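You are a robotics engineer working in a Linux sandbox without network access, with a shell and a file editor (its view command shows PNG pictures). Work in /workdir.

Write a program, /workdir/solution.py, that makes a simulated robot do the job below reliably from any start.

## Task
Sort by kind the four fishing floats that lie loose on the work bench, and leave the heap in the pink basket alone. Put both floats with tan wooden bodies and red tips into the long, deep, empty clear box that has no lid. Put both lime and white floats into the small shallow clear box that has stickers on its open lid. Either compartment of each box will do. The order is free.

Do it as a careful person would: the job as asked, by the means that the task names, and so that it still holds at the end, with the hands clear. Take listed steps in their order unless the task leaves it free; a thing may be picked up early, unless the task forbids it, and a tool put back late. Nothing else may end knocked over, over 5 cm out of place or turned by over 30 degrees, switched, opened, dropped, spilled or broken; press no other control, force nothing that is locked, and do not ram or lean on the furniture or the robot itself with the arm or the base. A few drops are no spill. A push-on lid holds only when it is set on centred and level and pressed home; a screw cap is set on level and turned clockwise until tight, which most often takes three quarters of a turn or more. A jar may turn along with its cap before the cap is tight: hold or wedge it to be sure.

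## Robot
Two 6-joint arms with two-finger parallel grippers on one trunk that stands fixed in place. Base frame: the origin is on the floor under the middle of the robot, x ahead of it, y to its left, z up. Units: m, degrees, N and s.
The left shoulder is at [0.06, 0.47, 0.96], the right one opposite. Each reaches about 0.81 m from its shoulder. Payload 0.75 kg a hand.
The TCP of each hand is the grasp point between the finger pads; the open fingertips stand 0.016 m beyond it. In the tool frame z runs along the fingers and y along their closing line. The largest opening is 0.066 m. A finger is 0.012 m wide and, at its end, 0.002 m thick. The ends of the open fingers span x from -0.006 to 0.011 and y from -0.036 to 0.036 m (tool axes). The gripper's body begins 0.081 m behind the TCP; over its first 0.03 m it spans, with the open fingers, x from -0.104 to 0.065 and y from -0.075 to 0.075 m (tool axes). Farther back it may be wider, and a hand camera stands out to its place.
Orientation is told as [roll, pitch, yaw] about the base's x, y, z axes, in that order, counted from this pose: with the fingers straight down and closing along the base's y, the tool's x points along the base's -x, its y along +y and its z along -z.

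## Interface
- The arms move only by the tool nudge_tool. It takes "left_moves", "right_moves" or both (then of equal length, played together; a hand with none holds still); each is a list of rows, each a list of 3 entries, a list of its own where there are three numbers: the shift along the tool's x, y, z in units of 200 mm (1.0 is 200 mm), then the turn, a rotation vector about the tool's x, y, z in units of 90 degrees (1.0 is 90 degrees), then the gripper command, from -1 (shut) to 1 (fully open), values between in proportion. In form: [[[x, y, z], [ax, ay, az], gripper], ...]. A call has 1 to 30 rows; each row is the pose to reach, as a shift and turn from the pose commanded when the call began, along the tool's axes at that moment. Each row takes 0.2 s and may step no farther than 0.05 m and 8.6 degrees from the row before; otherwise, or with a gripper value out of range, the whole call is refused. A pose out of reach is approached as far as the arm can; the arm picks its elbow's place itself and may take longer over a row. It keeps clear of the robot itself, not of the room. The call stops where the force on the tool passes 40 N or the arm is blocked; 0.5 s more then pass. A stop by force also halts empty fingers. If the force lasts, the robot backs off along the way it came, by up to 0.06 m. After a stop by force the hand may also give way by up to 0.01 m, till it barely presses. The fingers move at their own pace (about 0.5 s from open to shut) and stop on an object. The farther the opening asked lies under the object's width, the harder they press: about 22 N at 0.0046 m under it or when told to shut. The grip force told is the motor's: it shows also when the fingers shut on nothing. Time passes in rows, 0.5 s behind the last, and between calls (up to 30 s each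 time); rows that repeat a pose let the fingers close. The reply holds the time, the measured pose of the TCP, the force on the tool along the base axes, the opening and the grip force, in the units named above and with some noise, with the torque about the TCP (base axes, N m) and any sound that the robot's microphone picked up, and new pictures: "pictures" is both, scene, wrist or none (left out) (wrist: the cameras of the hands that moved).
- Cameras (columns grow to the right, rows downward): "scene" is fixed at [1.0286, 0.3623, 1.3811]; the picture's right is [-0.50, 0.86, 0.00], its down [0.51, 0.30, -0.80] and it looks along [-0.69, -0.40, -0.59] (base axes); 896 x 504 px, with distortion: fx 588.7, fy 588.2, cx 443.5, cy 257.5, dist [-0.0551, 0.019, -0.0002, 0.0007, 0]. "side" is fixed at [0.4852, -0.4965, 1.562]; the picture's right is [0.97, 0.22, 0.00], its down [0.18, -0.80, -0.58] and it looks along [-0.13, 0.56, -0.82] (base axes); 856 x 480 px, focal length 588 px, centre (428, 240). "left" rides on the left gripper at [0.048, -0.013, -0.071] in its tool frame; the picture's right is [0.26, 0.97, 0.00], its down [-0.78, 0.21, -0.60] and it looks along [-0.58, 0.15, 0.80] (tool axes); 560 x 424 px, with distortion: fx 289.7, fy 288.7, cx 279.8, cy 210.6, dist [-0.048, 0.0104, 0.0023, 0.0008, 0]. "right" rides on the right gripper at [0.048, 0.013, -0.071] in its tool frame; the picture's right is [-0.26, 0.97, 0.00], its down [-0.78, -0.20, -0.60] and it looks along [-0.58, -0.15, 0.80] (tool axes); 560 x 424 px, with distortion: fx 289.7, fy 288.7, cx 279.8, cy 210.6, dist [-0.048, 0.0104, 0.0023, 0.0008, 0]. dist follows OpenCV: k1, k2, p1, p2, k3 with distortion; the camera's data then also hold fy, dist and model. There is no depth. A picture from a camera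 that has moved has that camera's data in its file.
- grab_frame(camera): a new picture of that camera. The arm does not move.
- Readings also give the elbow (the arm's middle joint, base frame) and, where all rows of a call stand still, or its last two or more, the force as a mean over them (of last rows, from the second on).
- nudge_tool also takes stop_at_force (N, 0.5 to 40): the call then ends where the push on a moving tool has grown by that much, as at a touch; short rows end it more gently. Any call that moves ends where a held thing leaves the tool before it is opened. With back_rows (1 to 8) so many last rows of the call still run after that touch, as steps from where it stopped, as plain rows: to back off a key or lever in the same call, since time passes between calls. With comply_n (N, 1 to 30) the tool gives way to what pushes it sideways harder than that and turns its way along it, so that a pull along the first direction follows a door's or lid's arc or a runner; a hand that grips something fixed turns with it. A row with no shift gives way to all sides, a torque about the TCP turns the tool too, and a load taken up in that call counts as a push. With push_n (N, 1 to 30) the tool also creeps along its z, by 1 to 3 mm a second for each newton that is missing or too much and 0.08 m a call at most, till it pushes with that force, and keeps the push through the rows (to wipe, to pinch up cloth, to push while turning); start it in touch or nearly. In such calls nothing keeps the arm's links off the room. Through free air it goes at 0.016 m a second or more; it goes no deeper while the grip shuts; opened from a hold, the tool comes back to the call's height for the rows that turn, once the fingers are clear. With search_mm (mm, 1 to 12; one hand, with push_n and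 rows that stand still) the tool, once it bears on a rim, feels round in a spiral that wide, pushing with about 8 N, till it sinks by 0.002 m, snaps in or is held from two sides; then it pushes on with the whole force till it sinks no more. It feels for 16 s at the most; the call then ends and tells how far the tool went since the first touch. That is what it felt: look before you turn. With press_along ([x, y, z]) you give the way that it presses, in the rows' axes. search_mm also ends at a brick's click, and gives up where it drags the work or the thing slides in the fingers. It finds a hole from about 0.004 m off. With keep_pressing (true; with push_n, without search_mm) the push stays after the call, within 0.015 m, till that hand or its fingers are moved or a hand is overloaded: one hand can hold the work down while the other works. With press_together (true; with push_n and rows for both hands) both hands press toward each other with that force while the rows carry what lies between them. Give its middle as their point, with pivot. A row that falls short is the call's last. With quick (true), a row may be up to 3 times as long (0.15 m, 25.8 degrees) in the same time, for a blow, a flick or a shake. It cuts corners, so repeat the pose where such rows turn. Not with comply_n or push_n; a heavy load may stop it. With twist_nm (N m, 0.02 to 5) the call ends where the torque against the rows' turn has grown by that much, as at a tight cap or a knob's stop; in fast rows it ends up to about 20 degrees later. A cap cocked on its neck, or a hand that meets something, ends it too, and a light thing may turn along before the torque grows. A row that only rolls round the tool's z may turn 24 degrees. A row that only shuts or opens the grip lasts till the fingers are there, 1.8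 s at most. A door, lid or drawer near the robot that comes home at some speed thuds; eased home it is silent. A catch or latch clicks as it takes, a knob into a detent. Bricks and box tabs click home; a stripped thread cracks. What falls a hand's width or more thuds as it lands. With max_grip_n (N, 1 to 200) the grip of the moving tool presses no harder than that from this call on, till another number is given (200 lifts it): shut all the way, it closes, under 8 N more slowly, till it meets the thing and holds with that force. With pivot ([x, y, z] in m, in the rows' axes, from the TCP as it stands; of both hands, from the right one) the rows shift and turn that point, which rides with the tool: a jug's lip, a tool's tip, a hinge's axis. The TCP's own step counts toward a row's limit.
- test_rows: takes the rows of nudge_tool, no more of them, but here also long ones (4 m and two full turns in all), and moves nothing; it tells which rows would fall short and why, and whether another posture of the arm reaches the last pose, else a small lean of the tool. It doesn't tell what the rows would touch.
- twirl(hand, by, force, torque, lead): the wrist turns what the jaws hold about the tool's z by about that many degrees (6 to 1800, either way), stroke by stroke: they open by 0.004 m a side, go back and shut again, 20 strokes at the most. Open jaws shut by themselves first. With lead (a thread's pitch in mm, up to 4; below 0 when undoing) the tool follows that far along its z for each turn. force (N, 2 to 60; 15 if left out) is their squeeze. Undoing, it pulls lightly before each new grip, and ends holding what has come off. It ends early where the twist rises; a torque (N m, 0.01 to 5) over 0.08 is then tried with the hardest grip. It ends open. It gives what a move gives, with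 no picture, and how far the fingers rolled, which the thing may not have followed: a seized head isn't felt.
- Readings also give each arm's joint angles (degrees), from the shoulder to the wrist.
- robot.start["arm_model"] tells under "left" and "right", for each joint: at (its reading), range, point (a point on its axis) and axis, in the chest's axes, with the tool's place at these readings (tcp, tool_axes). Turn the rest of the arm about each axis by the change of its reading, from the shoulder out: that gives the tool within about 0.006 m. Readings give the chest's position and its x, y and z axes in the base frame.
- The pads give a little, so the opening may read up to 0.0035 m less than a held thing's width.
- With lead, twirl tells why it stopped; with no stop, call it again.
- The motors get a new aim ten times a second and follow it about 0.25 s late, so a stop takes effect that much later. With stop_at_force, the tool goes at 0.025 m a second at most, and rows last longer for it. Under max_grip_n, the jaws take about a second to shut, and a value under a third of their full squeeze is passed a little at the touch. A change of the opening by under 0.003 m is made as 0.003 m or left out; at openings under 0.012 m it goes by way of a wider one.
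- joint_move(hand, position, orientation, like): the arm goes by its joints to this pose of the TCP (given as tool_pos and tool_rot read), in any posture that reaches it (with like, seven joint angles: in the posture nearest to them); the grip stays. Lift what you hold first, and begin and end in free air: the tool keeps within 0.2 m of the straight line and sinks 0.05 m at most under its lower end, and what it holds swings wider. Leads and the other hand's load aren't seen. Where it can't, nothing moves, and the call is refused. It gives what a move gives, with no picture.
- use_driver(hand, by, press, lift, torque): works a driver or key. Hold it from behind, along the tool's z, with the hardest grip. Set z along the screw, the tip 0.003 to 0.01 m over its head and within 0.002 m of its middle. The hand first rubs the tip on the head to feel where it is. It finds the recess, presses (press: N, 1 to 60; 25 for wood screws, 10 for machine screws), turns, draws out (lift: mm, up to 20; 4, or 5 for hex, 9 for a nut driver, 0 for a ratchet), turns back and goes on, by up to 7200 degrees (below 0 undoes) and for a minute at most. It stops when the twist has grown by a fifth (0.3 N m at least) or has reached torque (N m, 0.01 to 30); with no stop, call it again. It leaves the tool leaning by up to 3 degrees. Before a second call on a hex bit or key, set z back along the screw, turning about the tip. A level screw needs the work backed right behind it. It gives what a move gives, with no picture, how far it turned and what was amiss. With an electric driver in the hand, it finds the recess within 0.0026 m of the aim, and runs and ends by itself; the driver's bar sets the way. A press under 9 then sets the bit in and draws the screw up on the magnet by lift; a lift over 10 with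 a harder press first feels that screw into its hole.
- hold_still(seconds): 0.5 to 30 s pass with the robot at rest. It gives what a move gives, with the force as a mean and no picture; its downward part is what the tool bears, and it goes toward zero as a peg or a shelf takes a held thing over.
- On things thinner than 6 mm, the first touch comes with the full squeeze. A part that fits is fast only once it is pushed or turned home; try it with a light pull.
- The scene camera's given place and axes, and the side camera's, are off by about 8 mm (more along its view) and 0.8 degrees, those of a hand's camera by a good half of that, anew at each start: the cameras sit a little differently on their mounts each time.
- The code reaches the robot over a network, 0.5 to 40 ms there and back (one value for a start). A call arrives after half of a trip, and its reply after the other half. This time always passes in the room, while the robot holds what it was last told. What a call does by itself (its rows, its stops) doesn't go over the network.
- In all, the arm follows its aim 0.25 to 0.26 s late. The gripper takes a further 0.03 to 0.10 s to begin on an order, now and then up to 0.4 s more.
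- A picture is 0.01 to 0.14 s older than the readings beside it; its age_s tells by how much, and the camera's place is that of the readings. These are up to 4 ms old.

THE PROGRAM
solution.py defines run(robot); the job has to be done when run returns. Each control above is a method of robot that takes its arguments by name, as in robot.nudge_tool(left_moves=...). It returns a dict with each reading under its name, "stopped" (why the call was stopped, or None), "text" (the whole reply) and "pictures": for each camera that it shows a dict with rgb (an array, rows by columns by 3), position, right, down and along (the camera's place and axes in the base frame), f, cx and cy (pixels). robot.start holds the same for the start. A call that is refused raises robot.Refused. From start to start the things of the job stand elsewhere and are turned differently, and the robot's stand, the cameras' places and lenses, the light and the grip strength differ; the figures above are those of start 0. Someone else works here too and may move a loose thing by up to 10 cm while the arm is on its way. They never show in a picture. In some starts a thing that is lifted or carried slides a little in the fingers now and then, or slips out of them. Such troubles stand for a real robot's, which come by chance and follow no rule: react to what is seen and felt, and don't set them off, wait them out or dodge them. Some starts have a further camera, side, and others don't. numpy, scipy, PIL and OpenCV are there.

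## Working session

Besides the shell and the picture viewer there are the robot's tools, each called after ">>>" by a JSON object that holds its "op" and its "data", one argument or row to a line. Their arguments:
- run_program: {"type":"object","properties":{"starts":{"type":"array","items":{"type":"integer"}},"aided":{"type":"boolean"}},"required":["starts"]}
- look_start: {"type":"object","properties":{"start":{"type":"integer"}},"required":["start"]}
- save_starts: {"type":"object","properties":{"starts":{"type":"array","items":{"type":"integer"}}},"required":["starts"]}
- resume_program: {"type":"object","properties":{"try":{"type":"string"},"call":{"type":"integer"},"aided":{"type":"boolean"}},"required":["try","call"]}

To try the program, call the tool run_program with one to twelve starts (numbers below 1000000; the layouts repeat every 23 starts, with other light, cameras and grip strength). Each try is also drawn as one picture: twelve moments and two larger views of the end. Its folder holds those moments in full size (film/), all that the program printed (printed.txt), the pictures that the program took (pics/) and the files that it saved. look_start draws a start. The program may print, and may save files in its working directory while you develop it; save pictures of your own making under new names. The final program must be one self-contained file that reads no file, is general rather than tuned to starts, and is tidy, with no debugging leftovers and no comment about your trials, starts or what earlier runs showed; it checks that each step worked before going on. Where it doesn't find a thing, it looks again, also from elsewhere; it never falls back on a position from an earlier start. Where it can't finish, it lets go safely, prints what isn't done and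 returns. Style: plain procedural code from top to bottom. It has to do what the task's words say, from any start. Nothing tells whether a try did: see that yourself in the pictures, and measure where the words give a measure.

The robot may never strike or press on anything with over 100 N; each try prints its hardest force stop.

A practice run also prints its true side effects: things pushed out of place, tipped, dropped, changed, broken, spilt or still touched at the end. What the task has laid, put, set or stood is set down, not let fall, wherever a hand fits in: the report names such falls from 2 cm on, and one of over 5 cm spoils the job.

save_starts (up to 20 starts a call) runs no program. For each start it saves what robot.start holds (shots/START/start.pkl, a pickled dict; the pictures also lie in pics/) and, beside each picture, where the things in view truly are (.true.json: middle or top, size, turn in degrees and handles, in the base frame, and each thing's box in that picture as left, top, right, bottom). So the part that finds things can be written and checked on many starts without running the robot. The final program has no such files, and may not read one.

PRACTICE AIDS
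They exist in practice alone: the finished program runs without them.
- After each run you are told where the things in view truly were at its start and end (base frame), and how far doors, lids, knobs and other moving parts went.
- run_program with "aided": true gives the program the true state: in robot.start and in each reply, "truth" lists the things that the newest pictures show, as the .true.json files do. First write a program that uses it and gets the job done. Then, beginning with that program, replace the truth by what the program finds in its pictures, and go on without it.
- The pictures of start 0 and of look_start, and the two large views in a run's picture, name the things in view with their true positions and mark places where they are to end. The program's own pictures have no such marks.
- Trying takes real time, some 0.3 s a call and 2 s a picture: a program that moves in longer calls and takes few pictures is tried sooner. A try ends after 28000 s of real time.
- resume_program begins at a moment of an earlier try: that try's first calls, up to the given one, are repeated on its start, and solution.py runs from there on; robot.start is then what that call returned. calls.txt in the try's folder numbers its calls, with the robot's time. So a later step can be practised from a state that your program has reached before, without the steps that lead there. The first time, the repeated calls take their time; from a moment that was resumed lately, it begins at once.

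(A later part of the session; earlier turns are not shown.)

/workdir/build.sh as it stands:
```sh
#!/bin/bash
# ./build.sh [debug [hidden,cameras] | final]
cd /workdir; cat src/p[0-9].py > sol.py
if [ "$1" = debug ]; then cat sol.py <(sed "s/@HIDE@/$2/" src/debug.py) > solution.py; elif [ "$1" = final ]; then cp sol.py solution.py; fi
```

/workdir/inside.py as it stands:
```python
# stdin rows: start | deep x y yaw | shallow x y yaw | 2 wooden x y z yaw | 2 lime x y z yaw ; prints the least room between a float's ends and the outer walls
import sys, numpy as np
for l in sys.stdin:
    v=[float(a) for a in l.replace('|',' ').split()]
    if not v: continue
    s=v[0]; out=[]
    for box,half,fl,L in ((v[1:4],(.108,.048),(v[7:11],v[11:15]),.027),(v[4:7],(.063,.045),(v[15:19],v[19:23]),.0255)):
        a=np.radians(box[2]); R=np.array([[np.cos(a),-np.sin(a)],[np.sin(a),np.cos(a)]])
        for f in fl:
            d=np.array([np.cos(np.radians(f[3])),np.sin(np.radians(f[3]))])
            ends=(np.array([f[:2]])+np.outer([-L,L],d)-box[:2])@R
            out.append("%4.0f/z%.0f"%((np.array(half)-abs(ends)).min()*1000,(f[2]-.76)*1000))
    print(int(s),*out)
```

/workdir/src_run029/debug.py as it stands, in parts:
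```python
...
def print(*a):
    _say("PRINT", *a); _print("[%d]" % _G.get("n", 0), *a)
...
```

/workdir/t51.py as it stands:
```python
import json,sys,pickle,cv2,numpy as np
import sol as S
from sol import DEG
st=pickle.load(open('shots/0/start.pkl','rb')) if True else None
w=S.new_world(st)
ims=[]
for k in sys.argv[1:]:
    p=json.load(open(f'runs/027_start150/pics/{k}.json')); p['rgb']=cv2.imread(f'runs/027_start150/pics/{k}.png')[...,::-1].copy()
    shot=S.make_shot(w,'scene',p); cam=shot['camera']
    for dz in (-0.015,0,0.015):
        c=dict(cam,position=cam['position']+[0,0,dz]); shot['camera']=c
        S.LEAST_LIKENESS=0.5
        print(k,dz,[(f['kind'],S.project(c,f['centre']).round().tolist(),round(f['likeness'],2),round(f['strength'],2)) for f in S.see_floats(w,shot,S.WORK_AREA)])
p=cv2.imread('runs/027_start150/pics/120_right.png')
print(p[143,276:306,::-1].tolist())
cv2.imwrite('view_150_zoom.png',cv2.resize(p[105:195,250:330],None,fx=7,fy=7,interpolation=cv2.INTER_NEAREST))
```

```bash
cd /workdir && python3 inside.py <<'E'
151 .622 .085 -135 .543 -.179 1 .593 .038 .769 135 .615 .059 .769 -40 .51 -.178 .77 36 .575 -.172 .77 -146
152 .622 .085 -135 .537 -.167 0 .581 .027 .769 -37 .599 .043 .769 -43 .564 -.154 .77 -155 .503 -.174 .77 36
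153 .478 .171 -85 .466 -.172 25 .485 .124 .769 8 .471 .226 .769 -177 .431 -.168 .77 174 .491 -.165 .77 -65
154 .602 .076 -138 .467 -.167 -100 .589 .048 .769 134 .572 .027 .769 -48 .464 -.202 .77 169 .463 -.133 .77 -130
155 .673 .145 -135 .489 -.143 -51 .641 .093 .769 137 .664 .107 .769 101 .469 -.118 .77 -137 .511 -.174 .77 39
156 .622 .085 -135 .513 -.181 -57 .606 .045 .769 128 .592 .032 .769 -50 .519 -.21 .77 -20 .496 -.153 .77 -23
157 .676 .142 -132 .56 -.136 40 .675 .104 .769 -81 .647 .09 .769 -47 .594 -.123 .77 -170 .536 -.163 .77 125
158 .622 .085 -135 .5 -.138 10 .591 .032 .769 135 .607 .045 .769 147 .539 -.126 .77 99 .473 -.14 .77 94
159 .707 .147 -136 .513 -.126 -57 .67 .093 .769 -51 .686 .114 .769 -39 .51 -.093 .77 -81 .54 -.146 .77 -97
160 .595 .046 44 .489 -.182 99 .583 .012 .769 141 .564 -.006 .769 -43 .486 -.212 .77 -51 .495 -.15 .77 0
161 .622 .085 -135 .44 -.168 -30 .599 .045 .769 -48 .58 .027 .769 -63 .469 -.186 .77 -179 .416 -.161 .77 58
162 .622 .084 -135 .529 -.104 -150 .602 .042 .769 142 .589 .031 .769 -37 .56 -.094 .77 -118 .502 -.122 .77 171
E
grep -B3 -A1 joint_move runs/029_start157/calls.txt | tr '\n' ';'; echo; ls runs/029_start155/pics | grep png | tr '\n' ' '
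python3 - <<'E'
import glob,cv2,numpy as np
F=sorted(glob.glob('runs/029_start155/pics/*_side.png')) or sorted(glob.glob('runs/029_start155/pics/*_scene.png'))
ims=[]
for f in F[:12]:
    im=cv2.resize(cv2.imread(f),(530,298)); cv2.putText(im,f.split('/')[-1],(5,20),0,.6,(0,255,255),2); ims.append(im)
while len(ims)%3: ims.append(ims[0]*0)
cv2.imwrite('view_155_box.png',np.vstack([np.hstack(ims[i:i+3]) for i in range(0,len(ims),3)]))
E
```

```text
151    8/z9    8/z9    9/z10    9/z10
152    9/z9    8/z9   13/z10    8/z10
153   18/z9   19/z9   11/z10   15/z10
154    9/z9    5/z9   16/z10    8/z10
155    7/z9    5/z9   19/z10   17/z10
156    4/z9    5/z9   15/z10    9/z10
157    2/z9    8/z9    7/z10   14/z10
158    5/z9    4/z9   14/z10   17/z10
159    8/z9   12/z9   10/z10   12/z10
160    5/z9    5/z9   12/z10    9/z10
161    9/z9   11/z9    7/z10   14/z10
162    6/z9    7/z9   10/z10   11/z10
1 0.8 s joint_move;2 1.6 s joint_move;3 5.2 s nudge_tool;--;58 130.0 s nudge_tool;59 131.5 s nudge_tool;60 132.4 s nudge_tool;61 133.2 s joint_move;62 133.9 s joint_move;63 137.3 s nudge_tool;--;100 214.2 s nudge_tool;101 216.8 s nudge_tool;102 218.0 s nudge_tool;103 218.7 s joint_move;104 219.4 s joint_move;105 220.6 s nudge_tool;
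000_left.png 000_right.png 000_scene.png 000_side.png 006_scene.png 007_side.png 010_left.png 012_left.png 016_left.png 020_right.png 023_right.png 027_right.png 030_scene.png 031_side.png 034_right.png 036_right.png 048_right.png 051_scene.png 052_side.png 053_right.png 069_right.png 072_scene.png 073_side.png 076_left.png 078_left.png 088_left.png 092_scene.png 093_side.png 094_left.png 096_scene.png 097_side.png 098_left.png 117_left.png 120_scene.png 121_side.png 124_right.png 126_right.png 137_right.png 139_scene.png 140_side.png 141_right.png 155_right.png 157_scene.png 158_side.png 161_left.png 163_left.png 174_left.png 176_scene.png 177_side.png 178_left.png 196_left.png 198_scene.png 199_side.png 201_left.png 205_right.png 
```

View /workdir/view_155_box.png

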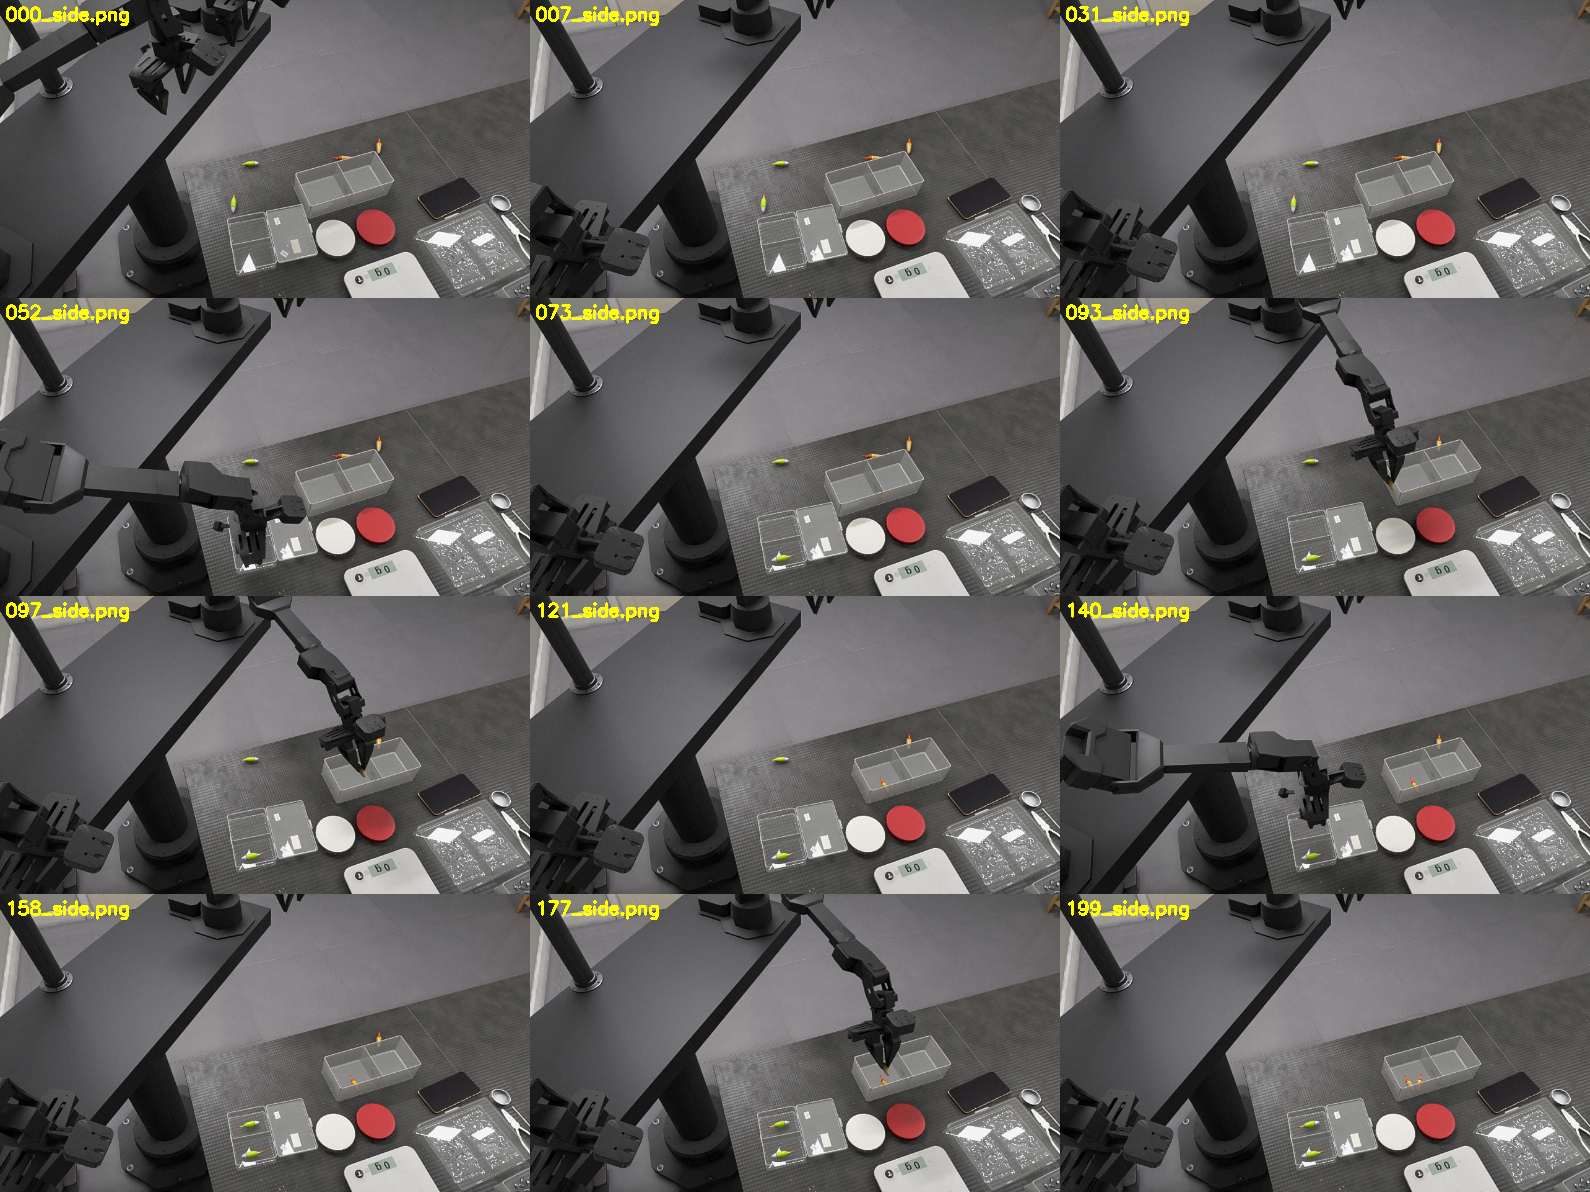

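```bash
cd /workdir && cat > solution.py <<'E'
def run(robot):
    r = robot.start
    print({k: r[k] for k in r if k.startswith("left_") or k in ("t", "stopped")})
E
```

```text
(no output)
```

>>> {"op": "resume_program", "data": {
  "try": "029_start157",
  "call": 60
}}

```text
start 157: the program ran to its end; ended at 132 s after 0 calls; force stops 1, the hardest at 40 N; side effects: none; picture: runs/030_start157/film.png
truly, at the start (base frame, m): wooden float middle [0.604, 0.278, 0.766], turned -136.0 degrees; deep sorting box middle [0.676, 0.142, 0.791], turned -132.0 degrees; wooden float middle [0.482, 0.178, 0.766], turned -142.0 degrees; large lime float middle [0.422, 0.109, 0.767], turned -34.0 degrees; labelled sorting box middle [0.56, -0.136, 0.775], turned 40.0 degrees; large lime float middle [0.372, 0.058, 0.767], turned -144.0 degrees; labelled sorting box lid middle [0.501, -0.066, 0.785], turned to 179.5 degrees (shut 0.0, open 182.0); white jar lid middle [0.689, -0.01, 0.767], turned -135.0 degrees
truly, at the end (base frame, m): wooden float middle [0.604, 0.278, 0.766], turned -136.0 degrees; deep sorting box middle [0.676, 0.142, 0.791], turned -132.0 degrees; wooden float middle [0.647, 0.09, 0.769], turned -47.0 degrees; large lime float middle [0.422, 0.109, 0.767], turned -34.0 degrees; labelled sorting box middle [0.56, -0.136, 0.775], turned 40.0 degrees; large lime float middle [0.372, 0.058, 0.767], turned -144.0 degrees; white jar lid middle [0.689, -0.01, 0.767], turned -135.0 degrees; red jar lid middle [0.764, 0.057, 0.767], turned -135.0 degrees; scale tare button middle [0.767, -0.08, 0.779], slid to -0.0 (shut 0.0, open 0.002); labelled sorting box lid middle [0.501, -0.066, 0.785], turned to 179.5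 degrees (shut 0.0, open 182.0); scale middle [0.866, -0.102, 0.769], turned -135.0 degrees; mobile phone middle [0.905, 0.218, 0.764], turned -129.0 degrees; swivel bag middle [0.942, 0.06, 0.775], turned -47.0 degrees; dish cloth middle [0.51, -0.54, 0.801], its own corners [[0.5, -0.374, 0.801], [0.348, -0.542, 0.802], [0.516, -0.697, 0.801], [0.669, -0.53, 0.801]], 100% lying open; swivel box lid middle [0.968, 0.096, 0.8], turned to -0.0 degrees (shut 0.0, open 182.0); swivel box middle [0.968, 0.096, 0.777], turned -132.0 degrees
truly, parts that move: labelled sorting box lid turns from 0 (shut) to 182 (open) degrees: 179.5 at the start, 179.5 to 179.5 on the way, 179.5 at the end; scale tare button slides from 0 (shut) to 2 (open) mm: -0 at the start, -0 to -0 on the way, -0 at the end; swivel box lid turns from 0 (shut) to 182 (open) degrees: -0 at the start, -0 to -0 on the way, -0 at the end
{'stopped': 'stopped in row 2 (left hand): the force on the tool passed its limit at 40 N (the readings are from after the stop); the commanded pose is now the measured one', 't': 132.4, 'left_tool_pos': [0.6478, 0.0925, 0.8783], 'left_tool_rot': [-0.3, -36.8, -39.2], 'left_contact_force': [18.4, -11.0, 3.1], 'left_torque': [0.23, 0.2, -0.02], 'left_width': 0.066, 'left_grasp_force': 0.2, 'left_joint angles': [31.3, 56.3, 0.0, 41.1, 6.9, 46.3, -11.2], 'left_elbow': [0.3009, 0.323, 1.0768]}
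```

>>> {"op": "resume_program", "data": {
  "try": "029_start157",
  "call": 102
}}

```text
start 157: the program ran to its end; ended at 218 s after 0 calls; force stops 2, the hardest at 40 N; side effects: none; picture: runs/031_start157/film.png
truly, at the start (base frame, m): wooden float middle [0.604, 0.278, 0.766], turned -136.0 degrees; deep sorting box middle [0.676, 0.142, 0.791], turned -132.0 degrees; wooden float middle [0.482, 0.178, 0.766], turned -142.0 degrees; large lime float middle [0.422, 0.109, 0.767], turned -34.0 degrees; labelled sorting box middle [0.56, -0.136, 0.775], turned 40.0 degrees; large lime float middle [0.372, 0.058, 0.767], turned -144.0 degrees; labelled sorting box lid middle [0.501, -0.066, 0.785], turned to 179.5 degrees (shut 0.0, open 182.0); white jar lid middle [0.689, -0.01, 0.767], turned -135.0 degrees
truly, at the end (base frame, m): wooden float middle [0.675, 0.104, 0.769], turned -81.0 degrees; deep sorting box middle [0.676, 0.142, 0.791], turned -132.0 degrees; wooden float middle [0.647, 0.09, 0.769], turned -47.0 degrees; large lime float middle [0.422, 0.109, 0.767], turned -34.0 degrees; labelled sorting box middle [0.56, -0.136, 0.775], turned 40.0 degrees; large lime float middle [0.372, 0.058, 0.767], turned -144.0 degrees; red jar lid middle [0.764, 0.057, 0.767], turned -135.0 degrees; white jar lid middle [0.689, -0.01, 0.767], turned -135.0 degrees; scale tare button middle [0.767, -0.08, 0.779], slid to -0.0 (shut 0.0, open 0.002); labelled sorting box lid middle [0.501, -0.066, 0.785], turned to 179.5 degrees (shut 0.0, open 182.0); mobile phone middle [0.905, 0.218, 0.764], turned -129.0 degrees; swivel bag middle [0.942, 0.06, 0.775], turned -47.0 degrees; scale middle [0.866, -0.102, 0.769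], turned -135.0 degrees; swivel box lid middle [0.968, 0.096, 0.8], turned to -0.0 degrees (shut 0.0, open 182.0); dish cloth middle [0.51, -0.54, 0.801], its own corners [[0.5, -0.374, 0.801], [0.348, -0.542, 0.802], [0.516, -0.697, 0.801], [0.669, -0.53, 0.801]], 100% lying open; swivel box middle [0.968, 0.096, 0.777], turned -132.0 degrees
truly, parts that move: labelled sorting box lid turns from 0 (shut) to 182 (open) degrees: 179.5 at the start, 179.5 to 179.5 on the way, 179.5 at the end; scale tare button slides from 0 (shut) to 2 (open) mm: -0 at the start, -0 to -0 on the way, -0 at the end; swivel box lid turns from 0 (shut) to 182 (open) degrees: -0 at the start, -0 to -0 on the way, -0 at the end
{'stopped': 'stopped in row 3 (left hand): the force on the tool passed its limit at 40 N (the readings are from after the stop); the commanded pose is now the measured one', 't': 218.0, 'left_tool_pos': [0.6614, 0.1054, 0.8733], 'left_tool_rot': [21.7, -32.8, -48.2], 'left_contact_force': [1.2, -0.8, 1.0], 'left_mean force': [8.16, -5.75, -6.01], 'left_torque': [0.24, 0.11, 0.05], 'left_width': 0.0655, 'left_grasp_force': 0.1, 'left_joint angles': [35.3, 59.5, 0.0, 36.5, -19.1, 49.4, 1.5], 'left_elbow': [0.2958, 0.3028, 1.061]}
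```

```bash
cd /workdir && ./build.sh final && cmp solution.py final_run029.py && echo restored
```

```text
restored
```

>>> {"op": "run_program", "data": {
  "starts": [163,164,165,166,167,168,169,170,171,172,173]
}}

```text
start 163: the program ran to its end; ended at 377 s after 179 calls; force stops 0; side effects: none; picture: runs/032_start163/film.png
truly, at the start (base frame, m): wooden float middle [0.561, 0.213, 0.766], turned 6.0 degrees; deep sorting box middle [0.622, 0.085, 0.791], turned -135.0 degrees; wooden float middle [0.509, 0.126, 0.766], turned 50.0 degrees; large lime float middle [0.413, 0.096, 0.767], turned -121.0 degrees; labelled sorting box middle [0.496, -0.168, 0.775], turned -106.0 degrees; large lime float middle [0.313, -0.056, 0.767], turned 111.0 degrees; labelled sorting box lid middle [0.584, -0.194, 0.785], turned to 179.5 degrees (shut 0.0, open 182.0); white jar lid middle [0.654, -0.046, 0.767], turned -135.0 degrees
truly, at the end (base frame, m): wooden float middle [0.599, 0.049, 0.769], turned -47.0 degrees; deep sorting box middle [0.622, 0.085, 0.791], turned -135.0 degrees; wooden float middle [0.583, 0.026, 0.769], turned 139.0 degrees; large lime float middle [0.485, -0.137, 0.77], turned -126.0 degrees; labelled sorting box middle [0.496, -0.168, 0.775], turned -106.0 degrees; large lime float middle [0.493, -0.202, 0.77], turned 43.0 degrees; dish cloth middle [0.474, -0.575, 0.801], its own corners [[0.465, -0.41, 0.801], [0.312, -0.578, 0.802], [0.481, -0.733, 0.801], [0.633, -0.565, 0.801]], 100% lying open; labelled sorting box lid middle [0.584, -0.194, 0.785], turned to 179.6 degrees (shut 0.0, open 182.0); test glass middle [0.707, -0.311, 0.822], turned -135.0 degrees
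truly, parts that move: labelled sorting box lid turns from 0 (shut) to 182 (open) degrees: 179.5 at the start, 179.5 to 179.6 on the way, 179.6 at the end; scale tare button slides from 0 (shut) to 2 (open) mm: -0 at the start, -0 to -0 on the way, -0 at the end; swivel box lid turns from 0 (shut) to 182 (open) degrees: -0 at the start, -0 to -0 on the way, -0 at the end
a lime float is set down in the shallow box
a wooden float is set down in the deep box
a wooden float is set down in the deep box
a lime float is set down in the shallow box
sorted: 2 of 2 wooden floats in the deep box, 2 of 2 lime floats in the shallow box

start 164: the program ran to its end; ended at 394 s after 176 calls; force stops 0; side effects: none; picture: runs/032_start164/film.png
truly, at the start (base frame, m): wooden float middle [0.61, 0.206, 0.766], turned -113.0 degrees; deep sorting box middle [0.622, 0.085, 0.791], turned -135.0 degrees; wooden float middle [0.495, 0.205, 0.766], turned 57.0 degrees; large lime float middle [0.444, -0.06, 0.767], turned 10.0 degrees; labelled sorting box middle [0.516, -0.164, 0.775], turned -133.0 degrees; large lime float middle [0.283, -0.048, 0.767], turned 142.0 degrees; labelled sorting box lid middle [0.583, -0.227, 0.785], turned to 179.5 degrees (shut 0.0, open 182.0); white jar lid middle [0.654, -0.046, 0.767], turned -135.0 degrees
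truly, at the end (base frame, m): wooden float middle [0.619, 0.075, 0.769], turned -26.0 degrees; deep sorting box middle [0.622, 0.085, 0.791], turned -135.0 degrees; wooden float middle [0.586, 0.036, 0.769], turned 139.0 degrees; large lime float middle [0.545, -0.134, 0.77], turned -42.0 degrees; labelled sorting box middle [0.516, -0.164, 0.775], turned -133.0 degrees; large lime float middle [0.492, -0.185, 0.77], turned 4.0 degrees; dish cloth middle [0.474, -0.575, 0.801], its own corners [[0.465, -0.41, 0.801], [0.312, -0.577, 0.802], [0.481, -0.733, 0.801], [0.634, -0.565, 0.801]], 100% lying open; labelled sorting box lid middle [0.583, -0.227, 0.785], turned to 179.5 degrees (shut 0.0, open 182.0)
truly, parts that move: labelled sorting box lid turns from 0 (shut) to 182 (open) degrees: 179.5 at the start, 179.5 to 179.5 on the way, 179.5 at the end; scale tare button slides from 0 (shut) to 2 (open) mm: -0 at the start, -0 to -0 on the way, -0 at the end; swivel box lid turns from 0 (shut) to 182 (open) degrees: -0 at the start, -0 to -0 on the way, -0 at the end; top right small parts cabinet drawer slides from 0 (shut) to 117 (open) mm: 0 at the start, 0 to 0 on the way, 0 at the end
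a lime float is set down in the shallow box
a wooden float is set down in the deep box
a lime float is set down in the shallow box
a wooden float is set down in the deep box
sorted: 2 of 2 wooden floats in the deep box, 2 of 2 lime floats in the shallow box

start 165: the program ran to its end; ended at 393 s after 177 calls; force stops 0; side effects: none; picture: runs/032_start165/film.png
truly, at the start (base frame, m): wooden float middle [0.581, 0.173, 0.766], turned 18.0 degrees; deep sorting box middle [0.617, 0.084, 0.791], turned 46.0 degrees; wooden float middle [0.488, 0.108, 0.766], turned 47.0 degrees; large lime float middle [0.459, 0.006, 0.767], turned 67.0 degrees; labelled sorting box middle [0.468, -0.101, 0.775], turned -128.0 degrees; large lime float middle [0.361, 0.007, 0.767], turned 115.0 degrees; labelled sorting box lid middle [0.54, -0.158, 0.785], turned to 179.5 degrees (shut 0.0, open 182.0); white jar lid middle [0.654, -0.046, 0.767], turned -135.0 degrees
truly, at the end (base frame, m): wooden float middle [0.606, 0.055, 0.769], turned -28.0 degrees; deep sorting box middle [0.617, 0.084, 0.791], turned 45.0 degrees; wooden float middle [0.589, 0.03, 0.769], turned 130.0 degrees; large lime float middle [0.492, -0.078, 0.77], turned -42.0 degrees; labelled sorting box middle [0.468, -0.104, 0.775], turned -128.0 degrees; large lime float middle [0.447, -0.126, 0.77], turned -158.0 degrees; dish cloth middle [0.474, -0.575, 0.801], its own corners [[0.465, -0.41, 0.801], [0.312, -0.578, 0.802], [0.481, -0.733, 0.801], [0.633, -0.565, 0.801]], 100% lying open; labelled sorting box lid middle [0.541, -0.16, 0.785], turned to 179.5 degrees (shut 0.0, open 182.0)
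truly, parts that move: labelled sorting box lid turns from 0 (shut) to 182 (open) degrees: 179.5 at the start, 179.5 to 179.5 on the way, 179.5 at the end; scale tare button slides from 0 (shut) to 2 (open) mm: -0 at the start, -0 to -0 on the way, -0 at the end; swivel box lid turns from 0 (shut) to 182 (open) degrees: -0 at the start, -0 to -0 on the way, -0 at the end
a wooden float is set down in the deep box
a lime float is set down in the shallow box
a wooden float is set down in the deep box
a lime float is set down in the shallow box
sorted: 2 of 2 wooden floats in the deep box, 2 of 2 lime floats in the shallow box

start 166: the program ran to its end; ended at 387 s after 176 calls; force stops 0; side effects: none; picture: runs/032_start166/film.png
truly, at the start (base frame, m): wooden float middle [0.534, 0.111, 0.766], turned -140.0 degrees; deep sorting box middle [0.622, 0.085, 0.791], turned -135.0 degrees; wooden float middle [0.411, 0.103, 0.766], turned 91.0 degrees; large lime float middle [0.423, -0.038, 0.767], turned -152.0 degrees; labelled sorting box middle [0.549, -0.164, 0.775], turned -145.0 degrees; large lime float middle [0.338, -0.05, 0.767], turned 59.0 degrees; labelled sorting box lid middle [0.601, -0.24, 0.785], turned to 179.5 degrees (shut 0.0, open 182.0); white jar lid middle [0.654, -0.046, 0.767], turned -135.0 degrees
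truly, at the end (base frame, m): wooden float middle [0.613, 0.052, 0.769], turned -57.0 degrees; deep sorting box middle [0.622, 0.085, 0.791], turned -135.0 degrees; wooden float middle [0.595, 0.036, 0.769], turned 133.0 degrees; large lime float middle [0.533, -0.206, 0.77], turned -111.0 degrees; labelled sorting box middle [0.549, -0.164, 0.775], turned -145.0 degrees; large lime float middle [0.521, -0.176, 0.77], turned 70.0 degrees; dish cloth middle [0.474, -0.575, 0.801], its own corners [[0.465, -0.41, 0.801], [0.312, -0.578, 0.802], [0.481, -0.733, 0.801], [0.633, -0.565, 0.801]], 100% lying open; labelled sorting box lid middle [0.601, -0.24, 0.785], turned to 179.6 degrees (shut 0.0, open 182.0)
truly, parts that move: labelled sorting box lid turns from 0 (shut) to 182 (open) degrees: 179.5 at the start, 179.5 to 179.6 on the way, 179.6 at the end; scale tare button slides from 0 (shut) to 2 (open) mm: -0 at the start, -0 to -0 on the way, -0 at the end; swivel box lid turns from 0 (shut) to 182 (open) degrees: -0 at the start, -0 to -0 on the way, -0 at the end; top right small parts cabinet drawer slides from 0 (shut) to 117 (open) mm: 0 at the start, 0 to 0 on the way, 0 at the end
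a lime float is set down in the shallow box
a wooden float is set down in the deep box
a lime float is set down in the shallow box
a wooden float is set down in the deep box
sorted: 2 of 2 wooden floats in the deep box, 2 of 2 lime floats in the shallow box

start 167: the program ran to its end; ended at 396 s after 182 calls; force stops 0; side effects: none; picture: runs/032_start167/film.png
truly, at the start (base frame, m): wooden float middle [0.582, 0.302, 0.766], turned -139.0 degrees; deep sorting box middle [0.607, 0.105, 0.791], turned 57.0 degrees; wooden float middle [0.517, 0.161, 0.766], turned -164.0 degrees; large lime float middle [0.465, 0.039, 0.767], turned 161.0 degrees; labelled sorting box middle [0.516, -0.1, 0.775], turned -95.0 degrees; large lime float middle [0.331, -0.054, 0.767], turned -135.0 degrees; labelled sorting box lid middle [0.608, -0.107, 0.785], turned to 179.5 degrees (shut 0.0, open 182.0); white jar lid middle [0.654, -0.046, 0.767], turned -135.0 degrees; scale tare button middle [0.731, -0.116, 0.779], slid to -0.0 (shut 0.0, open 0.002)
truly, at the end (base frame, m): wooden float middle [0.586, 0.046, 0.769], turned -15.0 degrees; deep sorting box middle [0.607, 0.106, 0.791], turned 57.0 degrees; wooden float middle [0.634, 0.137, 0.769], turned -25.0 degrees; large lime float middle [0.507, -0.124, 0.77], turned 44.0 degrees; labelled sorting box middle [0.516, -0.1, 0.775], turned -95.0 degrees; large lime float middle [0.528, -0.134, 0.77], turned -129.0 degrees; dish cloth middle [0.474, -0.575, 0.801], its own corners [[0.465, -0.41, 0.801], [0.312, -0.578, 0.802], [0.481, -0.733, 0.801], [0.633, -0.565, 0.801]], 100% lying open; test glass middle [0.707, -0.311, 0.822], turned -135.0 degrees
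truly, parts that move: labelled sorting box lid turns from 0 (shut) to 182 (open) degrees: 179.5 at the start, 179.5 to 179.5 on the way, 179.5 at the end; scale tare button slides from 0 (shut) to 2 (open) mm: -0 at the start, -0 to -0 on the way, -0 at the end; swivel box lid turns from 0 (shut) to 182 (open) degrees: -0 at the start, -0 to -0 on the way, -0 at the end
a lime float is set down in the shallow box
a wooden float is set down in the deep box
a wooden float is set down in the deep box
a lime float is set down in the shallow box
sorted: 2 of 2 wooden floats in the deep box, 2 of 2 lime floats in the shallow box

start 168: the program ran to its end; ended at 477 s after 212 calls; force stops 0; side effects: none; picture: runs/032_start168/film.png
truly, at the start (base frame, m): wooden float middle [0.631, 0.333, 0.766], turned 172.0 degrees; deep sorting box middle [0.658, 0.12, 0.791], turned -135.0 degrees; wooden float middle [0.611, 0.249, 0.766], turned 27.0 degrees; large lime float middle [0.524, 0.047, 0.767], turned -34.0 degrees; labelled sorting box middle [0.507, -0.132, 0.775], turned -134.0 degrees; large lime float middle [0.377, 0.061, 0.767], turned 113.0 degrees; labelled sorting box lid middle [0.574, -0.196, 0.785], turned to 179.5 degrees (shut 0.0, open 182.0); white jar lid middle [0.689, -0.01, 0.767], turned -135.0 degrees
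truly, at the end (base frame, m): wooden float middle [0.629, 0.067, 0.769], turned 132.0 degrees; deep sorting box middle [0.658, 0.12, 0.791], turned -135.0 degrees; wooden float middle [0.66, 0.103, 0.769], turned -31.0 degrees; large lime float middle [0.527, -0.104, 0.77], turned -49.0 degrees; labelled sorting box middle [0.507, -0.132, 0.775], turned -134.0 degrees; large lime float middle [0.489, -0.159, 0.77], turned 80.0 degrees; dish cloth middle [0.51, -0.54, 0.801], its own corners [[0.5, -0.374, 0.801], [0.348, -0.542, 0.802], [0.516, -0.697, 0.801], [0.669, -0.53, 0.801]], 100% lying open; labelled sorting box lid middle [0.574, -0.196, 0.785], turned to 179.5 degrees (shut 0.0, open 182.0)
truly, parts that move: labelled sorting box lid turns from 0 (shut) to 182 (open) degrees: 179.5 at the start, 179.5 to 179.5 on the way, 179.5 at the end; scale tare button slides from 0 (shut) to 2 (open) mm: -0 at the start, -0 to -0 on the way, -0 at the end; swivel box lid turns from 0 (shut) to 182 (open) degrees: -0 at the start, -0 to -0 on the way, -0 at the end
a wooden float is set down in the deep box
a wooden float is set down in the deep box
a lime float is set down in the shallow box
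a lime float is set down for the other hand
a lime float is set down in the shallow box
sorted: 2 of 2 wooden floats in the deep box, 2 of 2 lime floats in the shallow box

start 169: the program ran to its end; ended at 409 s after 177 calls; force stops 0; side effects: none; picture: runs/032_start169/film.png
truly, at the start (base frame, m): wooden float middle [0.656, 0.255, 0.766], turned -52.0 degrees; deep sorting box middle [0.658, 0.12, 0.791], turned -135.0 degrees; wooden float middle [0.527, 0.239, 0.766], turned -121.0 degrees; large lime float middle [0.436, 0.087, 0.767], turned -71.0 degrees; labelled sorting box middle [0.469, -0.132, 0.775], turned 138.0 degrees; large lime float middle [0.364, -0.065, 0.767], turned -107.0 degrees; labelled sorting box lid middle [0.408, -0.2, 0.785], turned to 179.5 degrees (shut 0.0, open 182.0); white jar lid middle [0.689, -0.01, 0.767], turned -135.0 degrees
truly, at the end (base frame, m): wooden float middle [0.641, 0.086, 0.769], turned -36.0 degrees; deep sorting box middle [0.658, 0.12, 0.791], turned -135.0 degrees; wooden float middle [0.619, 0.073, 0.769], turned -55.0 degrees; large lime float middle [0.495, -0.154, 0.77], turned 148.0 degrees; labelled sorting box middle [0.471, -0.133, 0.775], turned 138.0 degrees; large lime float middle [0.442, -0.116, 0.77], turned 167.0 degrees; labelled sorting box lid middle [0.409, -0.201, 0.785], turned to 179.6 degrees (shut 0.0, open 182.0); dish cloth middle [0.51, -0.54, 0.801], its own corners [[0.5, -0.374, 0.801], [0.348, -0.542, 0.802], [0.516, -0.697, 0.801], [0.669, -0.53, 0.801]], 100% lying open
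truly, parts that move: labelled sorting box lid turns from 0 (shut) to 182 (open) degrees: 179.5 at the start, 179.5 to 179.6 on the way, 179.6 at the end; scale tare button slides from 0 (shut) to 2 (open) mm: -0 at the start, -0 to -0 on the way, -0 at the end; swivel box lid turns from 0 (shut) to 182 (open) degrees: -0 at the start, -0 to -0 on the way, -0 at the end
a lime float is set down in the shallow box
a wooden float is set down in the deep box
a wooden float is set down in the deep box
a lime float is set down in the shallow box
sorted: 2 of 2 wooden floats in the deep box, 2 of 2 lime floats in the shallow box

start 170: the program ran to its end; ended at 388 s after 180 calls; force stops 0; side effects: none; picture: runs/032_start170/film.png
truly, at the start (base frame, m): wooden float middle [0.568, 0.263, 0.766], turned 54.0 degrees; deep sorting box middle [0.622, 0.085, 0.791], turned -135.0 degrees; wooden float middle [0.561, 0.193, 0.766], turned -45.0 degrees; large lime float middle [0.481, 0.035, 0.767], turned 138.0 degrees; labelled sorting box middle [0.453, -0.094, 0.775], turned 170.0 degrees; large lime float middle [0.316, -0.054, 0.767], turned -78.0 degrees; labelled sorting box lid middle [0.438, -0.184, 0.785], turned to 179.5 degrees (shut 0.0, open 182.0); white jar lid middle [0.654, -0.046, 0.767], turned -135.0 degrees
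truly, at the end (base frame, m): wooden float middle [0.592, 0.037, 0.769], turned -44.0 degrees; deep sorting box middle [0.622, 0.085, 0.791], turned -135.0 degrees; wooden float middle [0.61, 0.053, 0.769], turned -50.0 degrees; large lime float middle [0.482, -0.113, 0.77], turned 148.0 degrees; labelled sorting box middle [0.453, -0.094, 0.775], turned 170.0 degrees; large lime float middle [0.421, -0.095, 0.77], turned 77.0 degrees; dish cloth middle [0.474, -0.575, 0.801], its own corners [[0.465, -0.41, 0.801], [0.312, -0.578, 0.802], [0.481, -0.733, 0.801], [0.633, -0.565, 0.801]], 100% lying open; labelled sorting box lid middle [0.438, -0.184, 0.785], turned to 179.5 degrees (shut 0.0, open 182.0); test glass middle [0.707, -0.311, 0.822], turned -135.0 degrees
truly, parts that move: labelled sorting box lid turns from 0 (shut) to 182 (open) degrees: 179.5 at the start, 179.5 to 179.5 on the way, 179.5 at the end; scale tare button slides from 0 (shut) to 2 (open) mm: -0 at the start, -0 to -0 on the way, -0 at the end; swivel box lid turns from 0 (shut) to 182 (open) degrees: -0 at the start, -0 to -0 on the way, -0 at the end
a lime float is set down in the shallow box
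a wooden float is set down in the deep box
a wooden float is set down in the deep box
a lime float is set down in the shallow box
sorted: 2 of 2 wooden floats in the deep box, 2 of 2 lime floats in the shallow box

start 171: the program ran to its end; ended at 482 s after 211 calls; force stops 0; side effects: none; picture: runs/032_start171/film.png
truly, at the start (base frame, m): wooden float middle [0.596, 0.226, 0.766], turned -116.0 degrees; deep sorting box middle [0.658, 0.12, 0.791], turned -135.0 degrees; wooden float middle [0.514, 0.168, 0.766], turned -87.0 degrees; large lime float middle [0.516, 0.061, 0.767], turned -11.0 degrees; labelled sorting box middle [0.545, -0.111, 0.775], turned 14.0 degrees; large lime float middle [0.334, -0.014, 0.767], turned -32.0 degrees; labelled sorting box lid middle [0.523, -0.022, 0.785], turned to 179.5 degrees (shut 0.0, open 182.0)
truly, at the end (base frame, m): wooden float middle [0.644, 0.091, 0.769], turned 125.0 degrees; deep sorting box middle [0.658, 0.12, 0.791], turned -135.0 degrees; wooden float middle [0.625, 0.069, 0.769], turned -50.0 degrees; large lime float middle [0.585, -0.106, 0.77], turned -105.0 degrees; labelled sorting box middle [0.545, -0.111, 0.775], turned 14.0 degrees; large lime float middle [0.519, -0.12, 0.77], turned -127.0 degrees; dish cloth middle [0.51, -0.54, 0.801], its own corners [[0.5, -0.374, 0.801], [0.348, -0.542, 0.802], [0.516, -0.697, 0.801], [0.669, -0.53, 0.801]], 100% lying open
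truly, parts that move: labelled sorting box lid turns from 0 (shut) to 182 (open) degrees: 179.5 at the start, 179.5 to 179.5 on the way, 179.5 at the end; scale tare button slides from 0 (shut) to 2 (open) mm: -0 at the start, -0 to -0 on the way, -0 at the end; swivel box lid turns from 0 (shut) to 182 (open) degrees: -0 at the start, -0 to -0 on the way, -0 at the end
a lime float is set down in the shallow box
a wooden float is set down in the deep box
a wooden float is set down in the deep box
a lime float is set down for the other hand
a lime float is set down in the shallow box
sorted: 2 of 2 wooden floats in the deep box, 2 of 2 lime floats in the shallow box

start 172: the program ran to its end; ended at 400 s after 177 calls; force stops 0; side effects: none; picture: runs/032_start172/film.png
truly, at the start (base frame, m): wooden float middle [0.635, 0.233, 0.766], turned 94.0 degrees; deep sorting box middle [0.622, 0.085, 0.791], turned -135.0 degrees; wooden float middle [0.5, 0.162, 0.766], turned -102.0 degrees; large lime float middle [0.441, 0.085, 0.767], turned -147.0 degrees; labelled sorting box middle [0.51, -0.178, 0.775], turned 89.0 degrees; large lime float middle [0.353, -0.011, 0.767], turned -11.0 degrees; labelled sorting box lid middle [0.418, -0.176, 0.785], turned to 179.5 degrees (shut 0.0, open 182.0); white jar lid middle [0.654, -0.046, 0.767], turned -135.0 degrees; scale tare button middle [0.731, -0.116, 0.779], slid to -0.0 (shut 0.0, open 0.002)
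truly, at the end (base frame, m): wooden float middle [0.629, 0.068, 0.769], turned 129.0 degrees; deep sorting box middle [0.622, 0.085, 0.791], turned -135.0 degrees; wooden float middle [0.594, 0.031, 0.769], turned 137.0 degrees; large lime float middle [0.503, -0.211, 0.77], turned -130.0 degrees; labelled sorting box middle [0.51, -0.178, 0.775], turned 89.0 degrees; large lime float middle [0.513, -0.149, 0.77], turned 54.0 degrees; dish cloth middle [0.474, -0.575, 0.801], its own corners [[0.465, -0.41, 0.801], [0.312, -0.578, 0.802], [0.481, -0.733, 0.801], [0.633, -0.565, 0.801]], 100% lying open; labelled sorting box lid middle [0.418, -0.176, 0.785], turned to 179.6 degrees (shut 0.0, open 182.0); test glass middle [0.707, -0.311, 0.822], turned -135.0 degrees
truly, parts that move: labelled sorting box lid turns from 0 (shut) to 182 (open) degrees: 179.5 at the start, 179.5 to 179.6 on the way, 179.6 at the end; scale tare button slides from 0 (shut) to 2 (open) mm: -0 at the start, -0 to -0 on the way, -0 at the end; swivel box lid turns from 0 (shut) to 182 (open) degrees: -0 at the start, -0 to -0 on the way, -0 at the end; top right small parts cabinet drawer slides from 0 (shut) to 117 (open) mm: 0 at the start, 0 to 0 on the way, 0 at the end
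a lime float is set down in the shallow box
a wooden float is set down in the deep box
a wooden float is set down in the deep box
a lime float is set down in the shallow box
sorted: 3 of 2 wooden floats in the deep box, 2 of 2 lime floats in the shallow box

start 173: the program ran to its end; ended at 377 s after 176 calls; force stops 0; side effects: none; picture: runs/032_start173/film.png
truly, at the start (base frame, m): wooden float middle [0.592, 0.21, 0.766], turned -21.0 degrees; deep sorting box middle [0.638, 0.107, 0.791], turned 41.0 degrees; wooden float middle [0.532, 0.195, 0.766], turned 90.0 degrees; large lime float middle [0.368, 0.001, 0.767], turned 43.0 degrees; labelled sorting box middle [0.456, -0.175, 0.775], turned -77.0 degrees; large lime float middle [0.277, -0.011, 0.767], turned -137.0 degrees; labelled sorting box lid middle [0.545, -0.153, 0.785], turned to 179.5 degrees (shut 0.0, open 182.0); white jar lid middle [0.654, -0.046, 0.767], turned -135.0 degrees
truly, at the end (base frame, m): wooden float middle [0.599, 0.056, 0.769], turned -52.0 degrees; deep sorting box middle [0.638, 0.107, 0.791], turned 41.0 degrees; wooden float middle [0.619, 0.068, 0.769], turned 130.0 degrees; large lime float middle [0.465, -0.205, 0.77], turned 13.0 degrees; labelled sorting box middle [0.456, -0.175, 0.775], turned -77.0 degrees; large lime float middle [0.457, -0.138, 0.77], turned -108.0 degrees; dish cloth middle [0.474, -0.575, 0.801], its own corners [[0.465, -0.41, 0.801], [0.312, -0.578, 0.802], [0.481, -0.733, 0.801], [0.633, -0.565, 0.801]], 100% lying open; labelled sorting box lid middle [0.545, -0.153, 0.785], turned to 179.5 degrees (shut 0.0, open 182.0); test glass middle [0.707, -0.311, 0.822], turned -135.0 degrees
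truly, parts that move: labelled sorting box lid turns from 0 (shut) to 182 (open) degrees: 179.5 at the start, 179.5 to 179.5 on the way, 179.5 at the end; scale tare button slides from 0 (shut) to 2 (open) mm: -0 at the start, -0 to -0 on the way, -0 at the end; swivel box lid turns from 0 (shut) to 182 (open) degrees: -0 at the start, -0 to -0 on the way, -0 at the end
a lime float is set down in the shallow box
a wooden float is set down in the deep box
a lime float is set down in the shallow box
a wooden float is set down in the deep box
sorted: 2 of 2 wooden floats in the deep box, 2 of 2 lime floats in the shallow box
```

```bash
cd /workdir && python3 inside.py <<'E'
163 .622 .085 -135 .496 -.168 -106 .599 .049 .769 -47 .583 .026 .769 139 .485 -.137 .77 -126 .493 -.202 .77 43
164 .622 .085 -135 .516 -.164 -133 .619 .075 .769 -26 .586 .036 .769 139 .545 -.134 .77 -42 .492 -.185 .77 4
165 .617 .084 45 .468 -.104 -128 .606 .055 .769 -28 .589 .03 .769 130 .492 -.078 .77 -42 .447 -.126 .77 -158
166 .622 .085 -135 .549 -.164 -145 .613 .052 .769 -57 .595 .036 .769 133 .533 -.206 .77 -111 .521 -.176 .77 70
167 .607 .106 57 .516 -.1 -95 .586 .046 .769 -15 .634 .137 .769 -25 .507 -.124 .77 44 .528 -.134 .77 -129
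168 .658 .12 -135 .507 -.132 -134 .629 .067 .769 132 .66 .103 .769 -31 .527 -.104 .77 -49 .489 -.159 .77 80
169 .658 .12 -135 .471 -.133 138 .641 .086 .769 -36 .619 .073 .769 -55 .495 -.154 .77 148 .442 -.116 .77 167
170 .622 .085 -135 .453 -.094 170 .592 .037 .769 -44 .61 .053 .769 -50 .482 -.113 .77 148 .421 -.095 .77 77
171 .658 .12 -135 .545 -.111 14 .644 .091 .769 125 .625 .069 .769 -50 .585 -.106 .77 -105 .519 -.12 .77 -127
172 .622 .085 -135 .51 -.178 89 .629 .068 .769 129 .594 .031 .769 137 .503 -.211 .77 -130 .513 -.149 .77 54
173 .638 .107 41 .456 -.175 -77 .599 .056 .769 -52 .619 .068 .769 130 .465 -.205 .77 13 .457 -.138 .77 -108
E
ls runs/032_start172/pics | grep png | tail -6; f=$(ls runs/032_start172/pics/*_left.png | tail -1); python3 -c "
import cv2;cv2.imwrite('view_172_count.png',cv2.resize(cv2.imread('$f'),None,fx=2,fy=2))"; sed -e 's/027_start150/032_start172/; /^p=cv2/,$d; s/S.LEAST_LIKENESS=0.5/S.LEAST_LIKENESS=0.65/' -e 's/027_start150/032_start172/' t51.py > t56.py; python3 t56.py $(basename $f .png)
```

```text
163   12/z9    7/z9   12/z10    8/z10
164   18/z9   12/z9   19/z10   13/z10
165    9/z9    3/z9   17/z10   11/z10
166    5/z9    5/z9    5/z10   12/z10
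167    7/z9   16/z9   19/z10    9/z10
168    4/z9    8/z9   15/z10   10/z10
169    9/z9   16/z9    6/z10    8/z10
170    8/z9    7/z9    7/z10   13/z10
171   11/z9    8/z9   11/z10   16/z10
172    4/z9    3/z9   10/z10   13/z10
173    8/z9    4/z9   17/z10    5/z10
181_right.png
196_right.png
198_scene.png
199_side.png
201_left.png
205_right.png
201_left -0.015 [('wooden', [193.0, 163.0], 0.86, 0.79), ('wooden', [240.0, 181.0], 0.85, 0.73), ('lime', [10.0, 145.0], 0.73, 0.38)]
201_left 0 [('wooden', [241.0, 181.0], 0.87, 0.79), ('wooden', [193.0, 163.0], 0.87, 0.83), ('wooden', [256.0, 187.0], 0.7, 0.37), ('lime', [9.0, 145.0], 0.74, 0.43)]
201_left 0.015 [('wooden', [241.0, 181.0], 0.86, 0.8), ('wooden', [193.0, 163.0], 0.86, 0.84), ('wooden', [256.0, 186.0], 0.76, 0.4), ('lime', [9.0, 146.0], 0.76, 0.45)]
```

View /workdir/view_172_count.png

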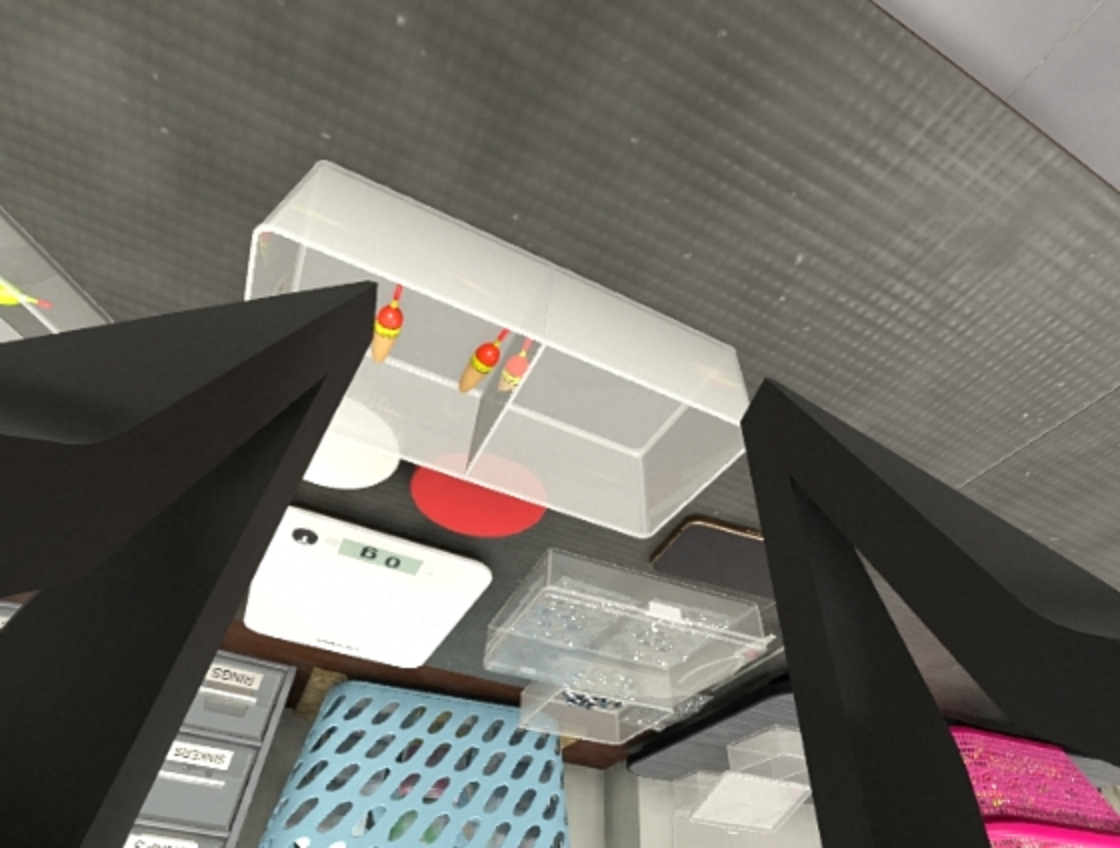

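```bash
cd /workdir && cmp solution.py final_run029.py && cmp solution.py runs/032_start173/solution.py && echo "delivered file = tested file"; python3 lint.py solution.py; grep -n -i "open(\|truth\|pickle\|imwrite\|debug\|trial" solution.py; grep -n "^import\|^from" solution.py
```

```text
delivered file = tested file
unused top {'run'}
7:import cv2
8:import numpy as np
9:from scipy.ndimage import gaussian_filter1d, maximum_filter, maximum_filter1d
10:from scipy.spatial.transform import Rotation
```

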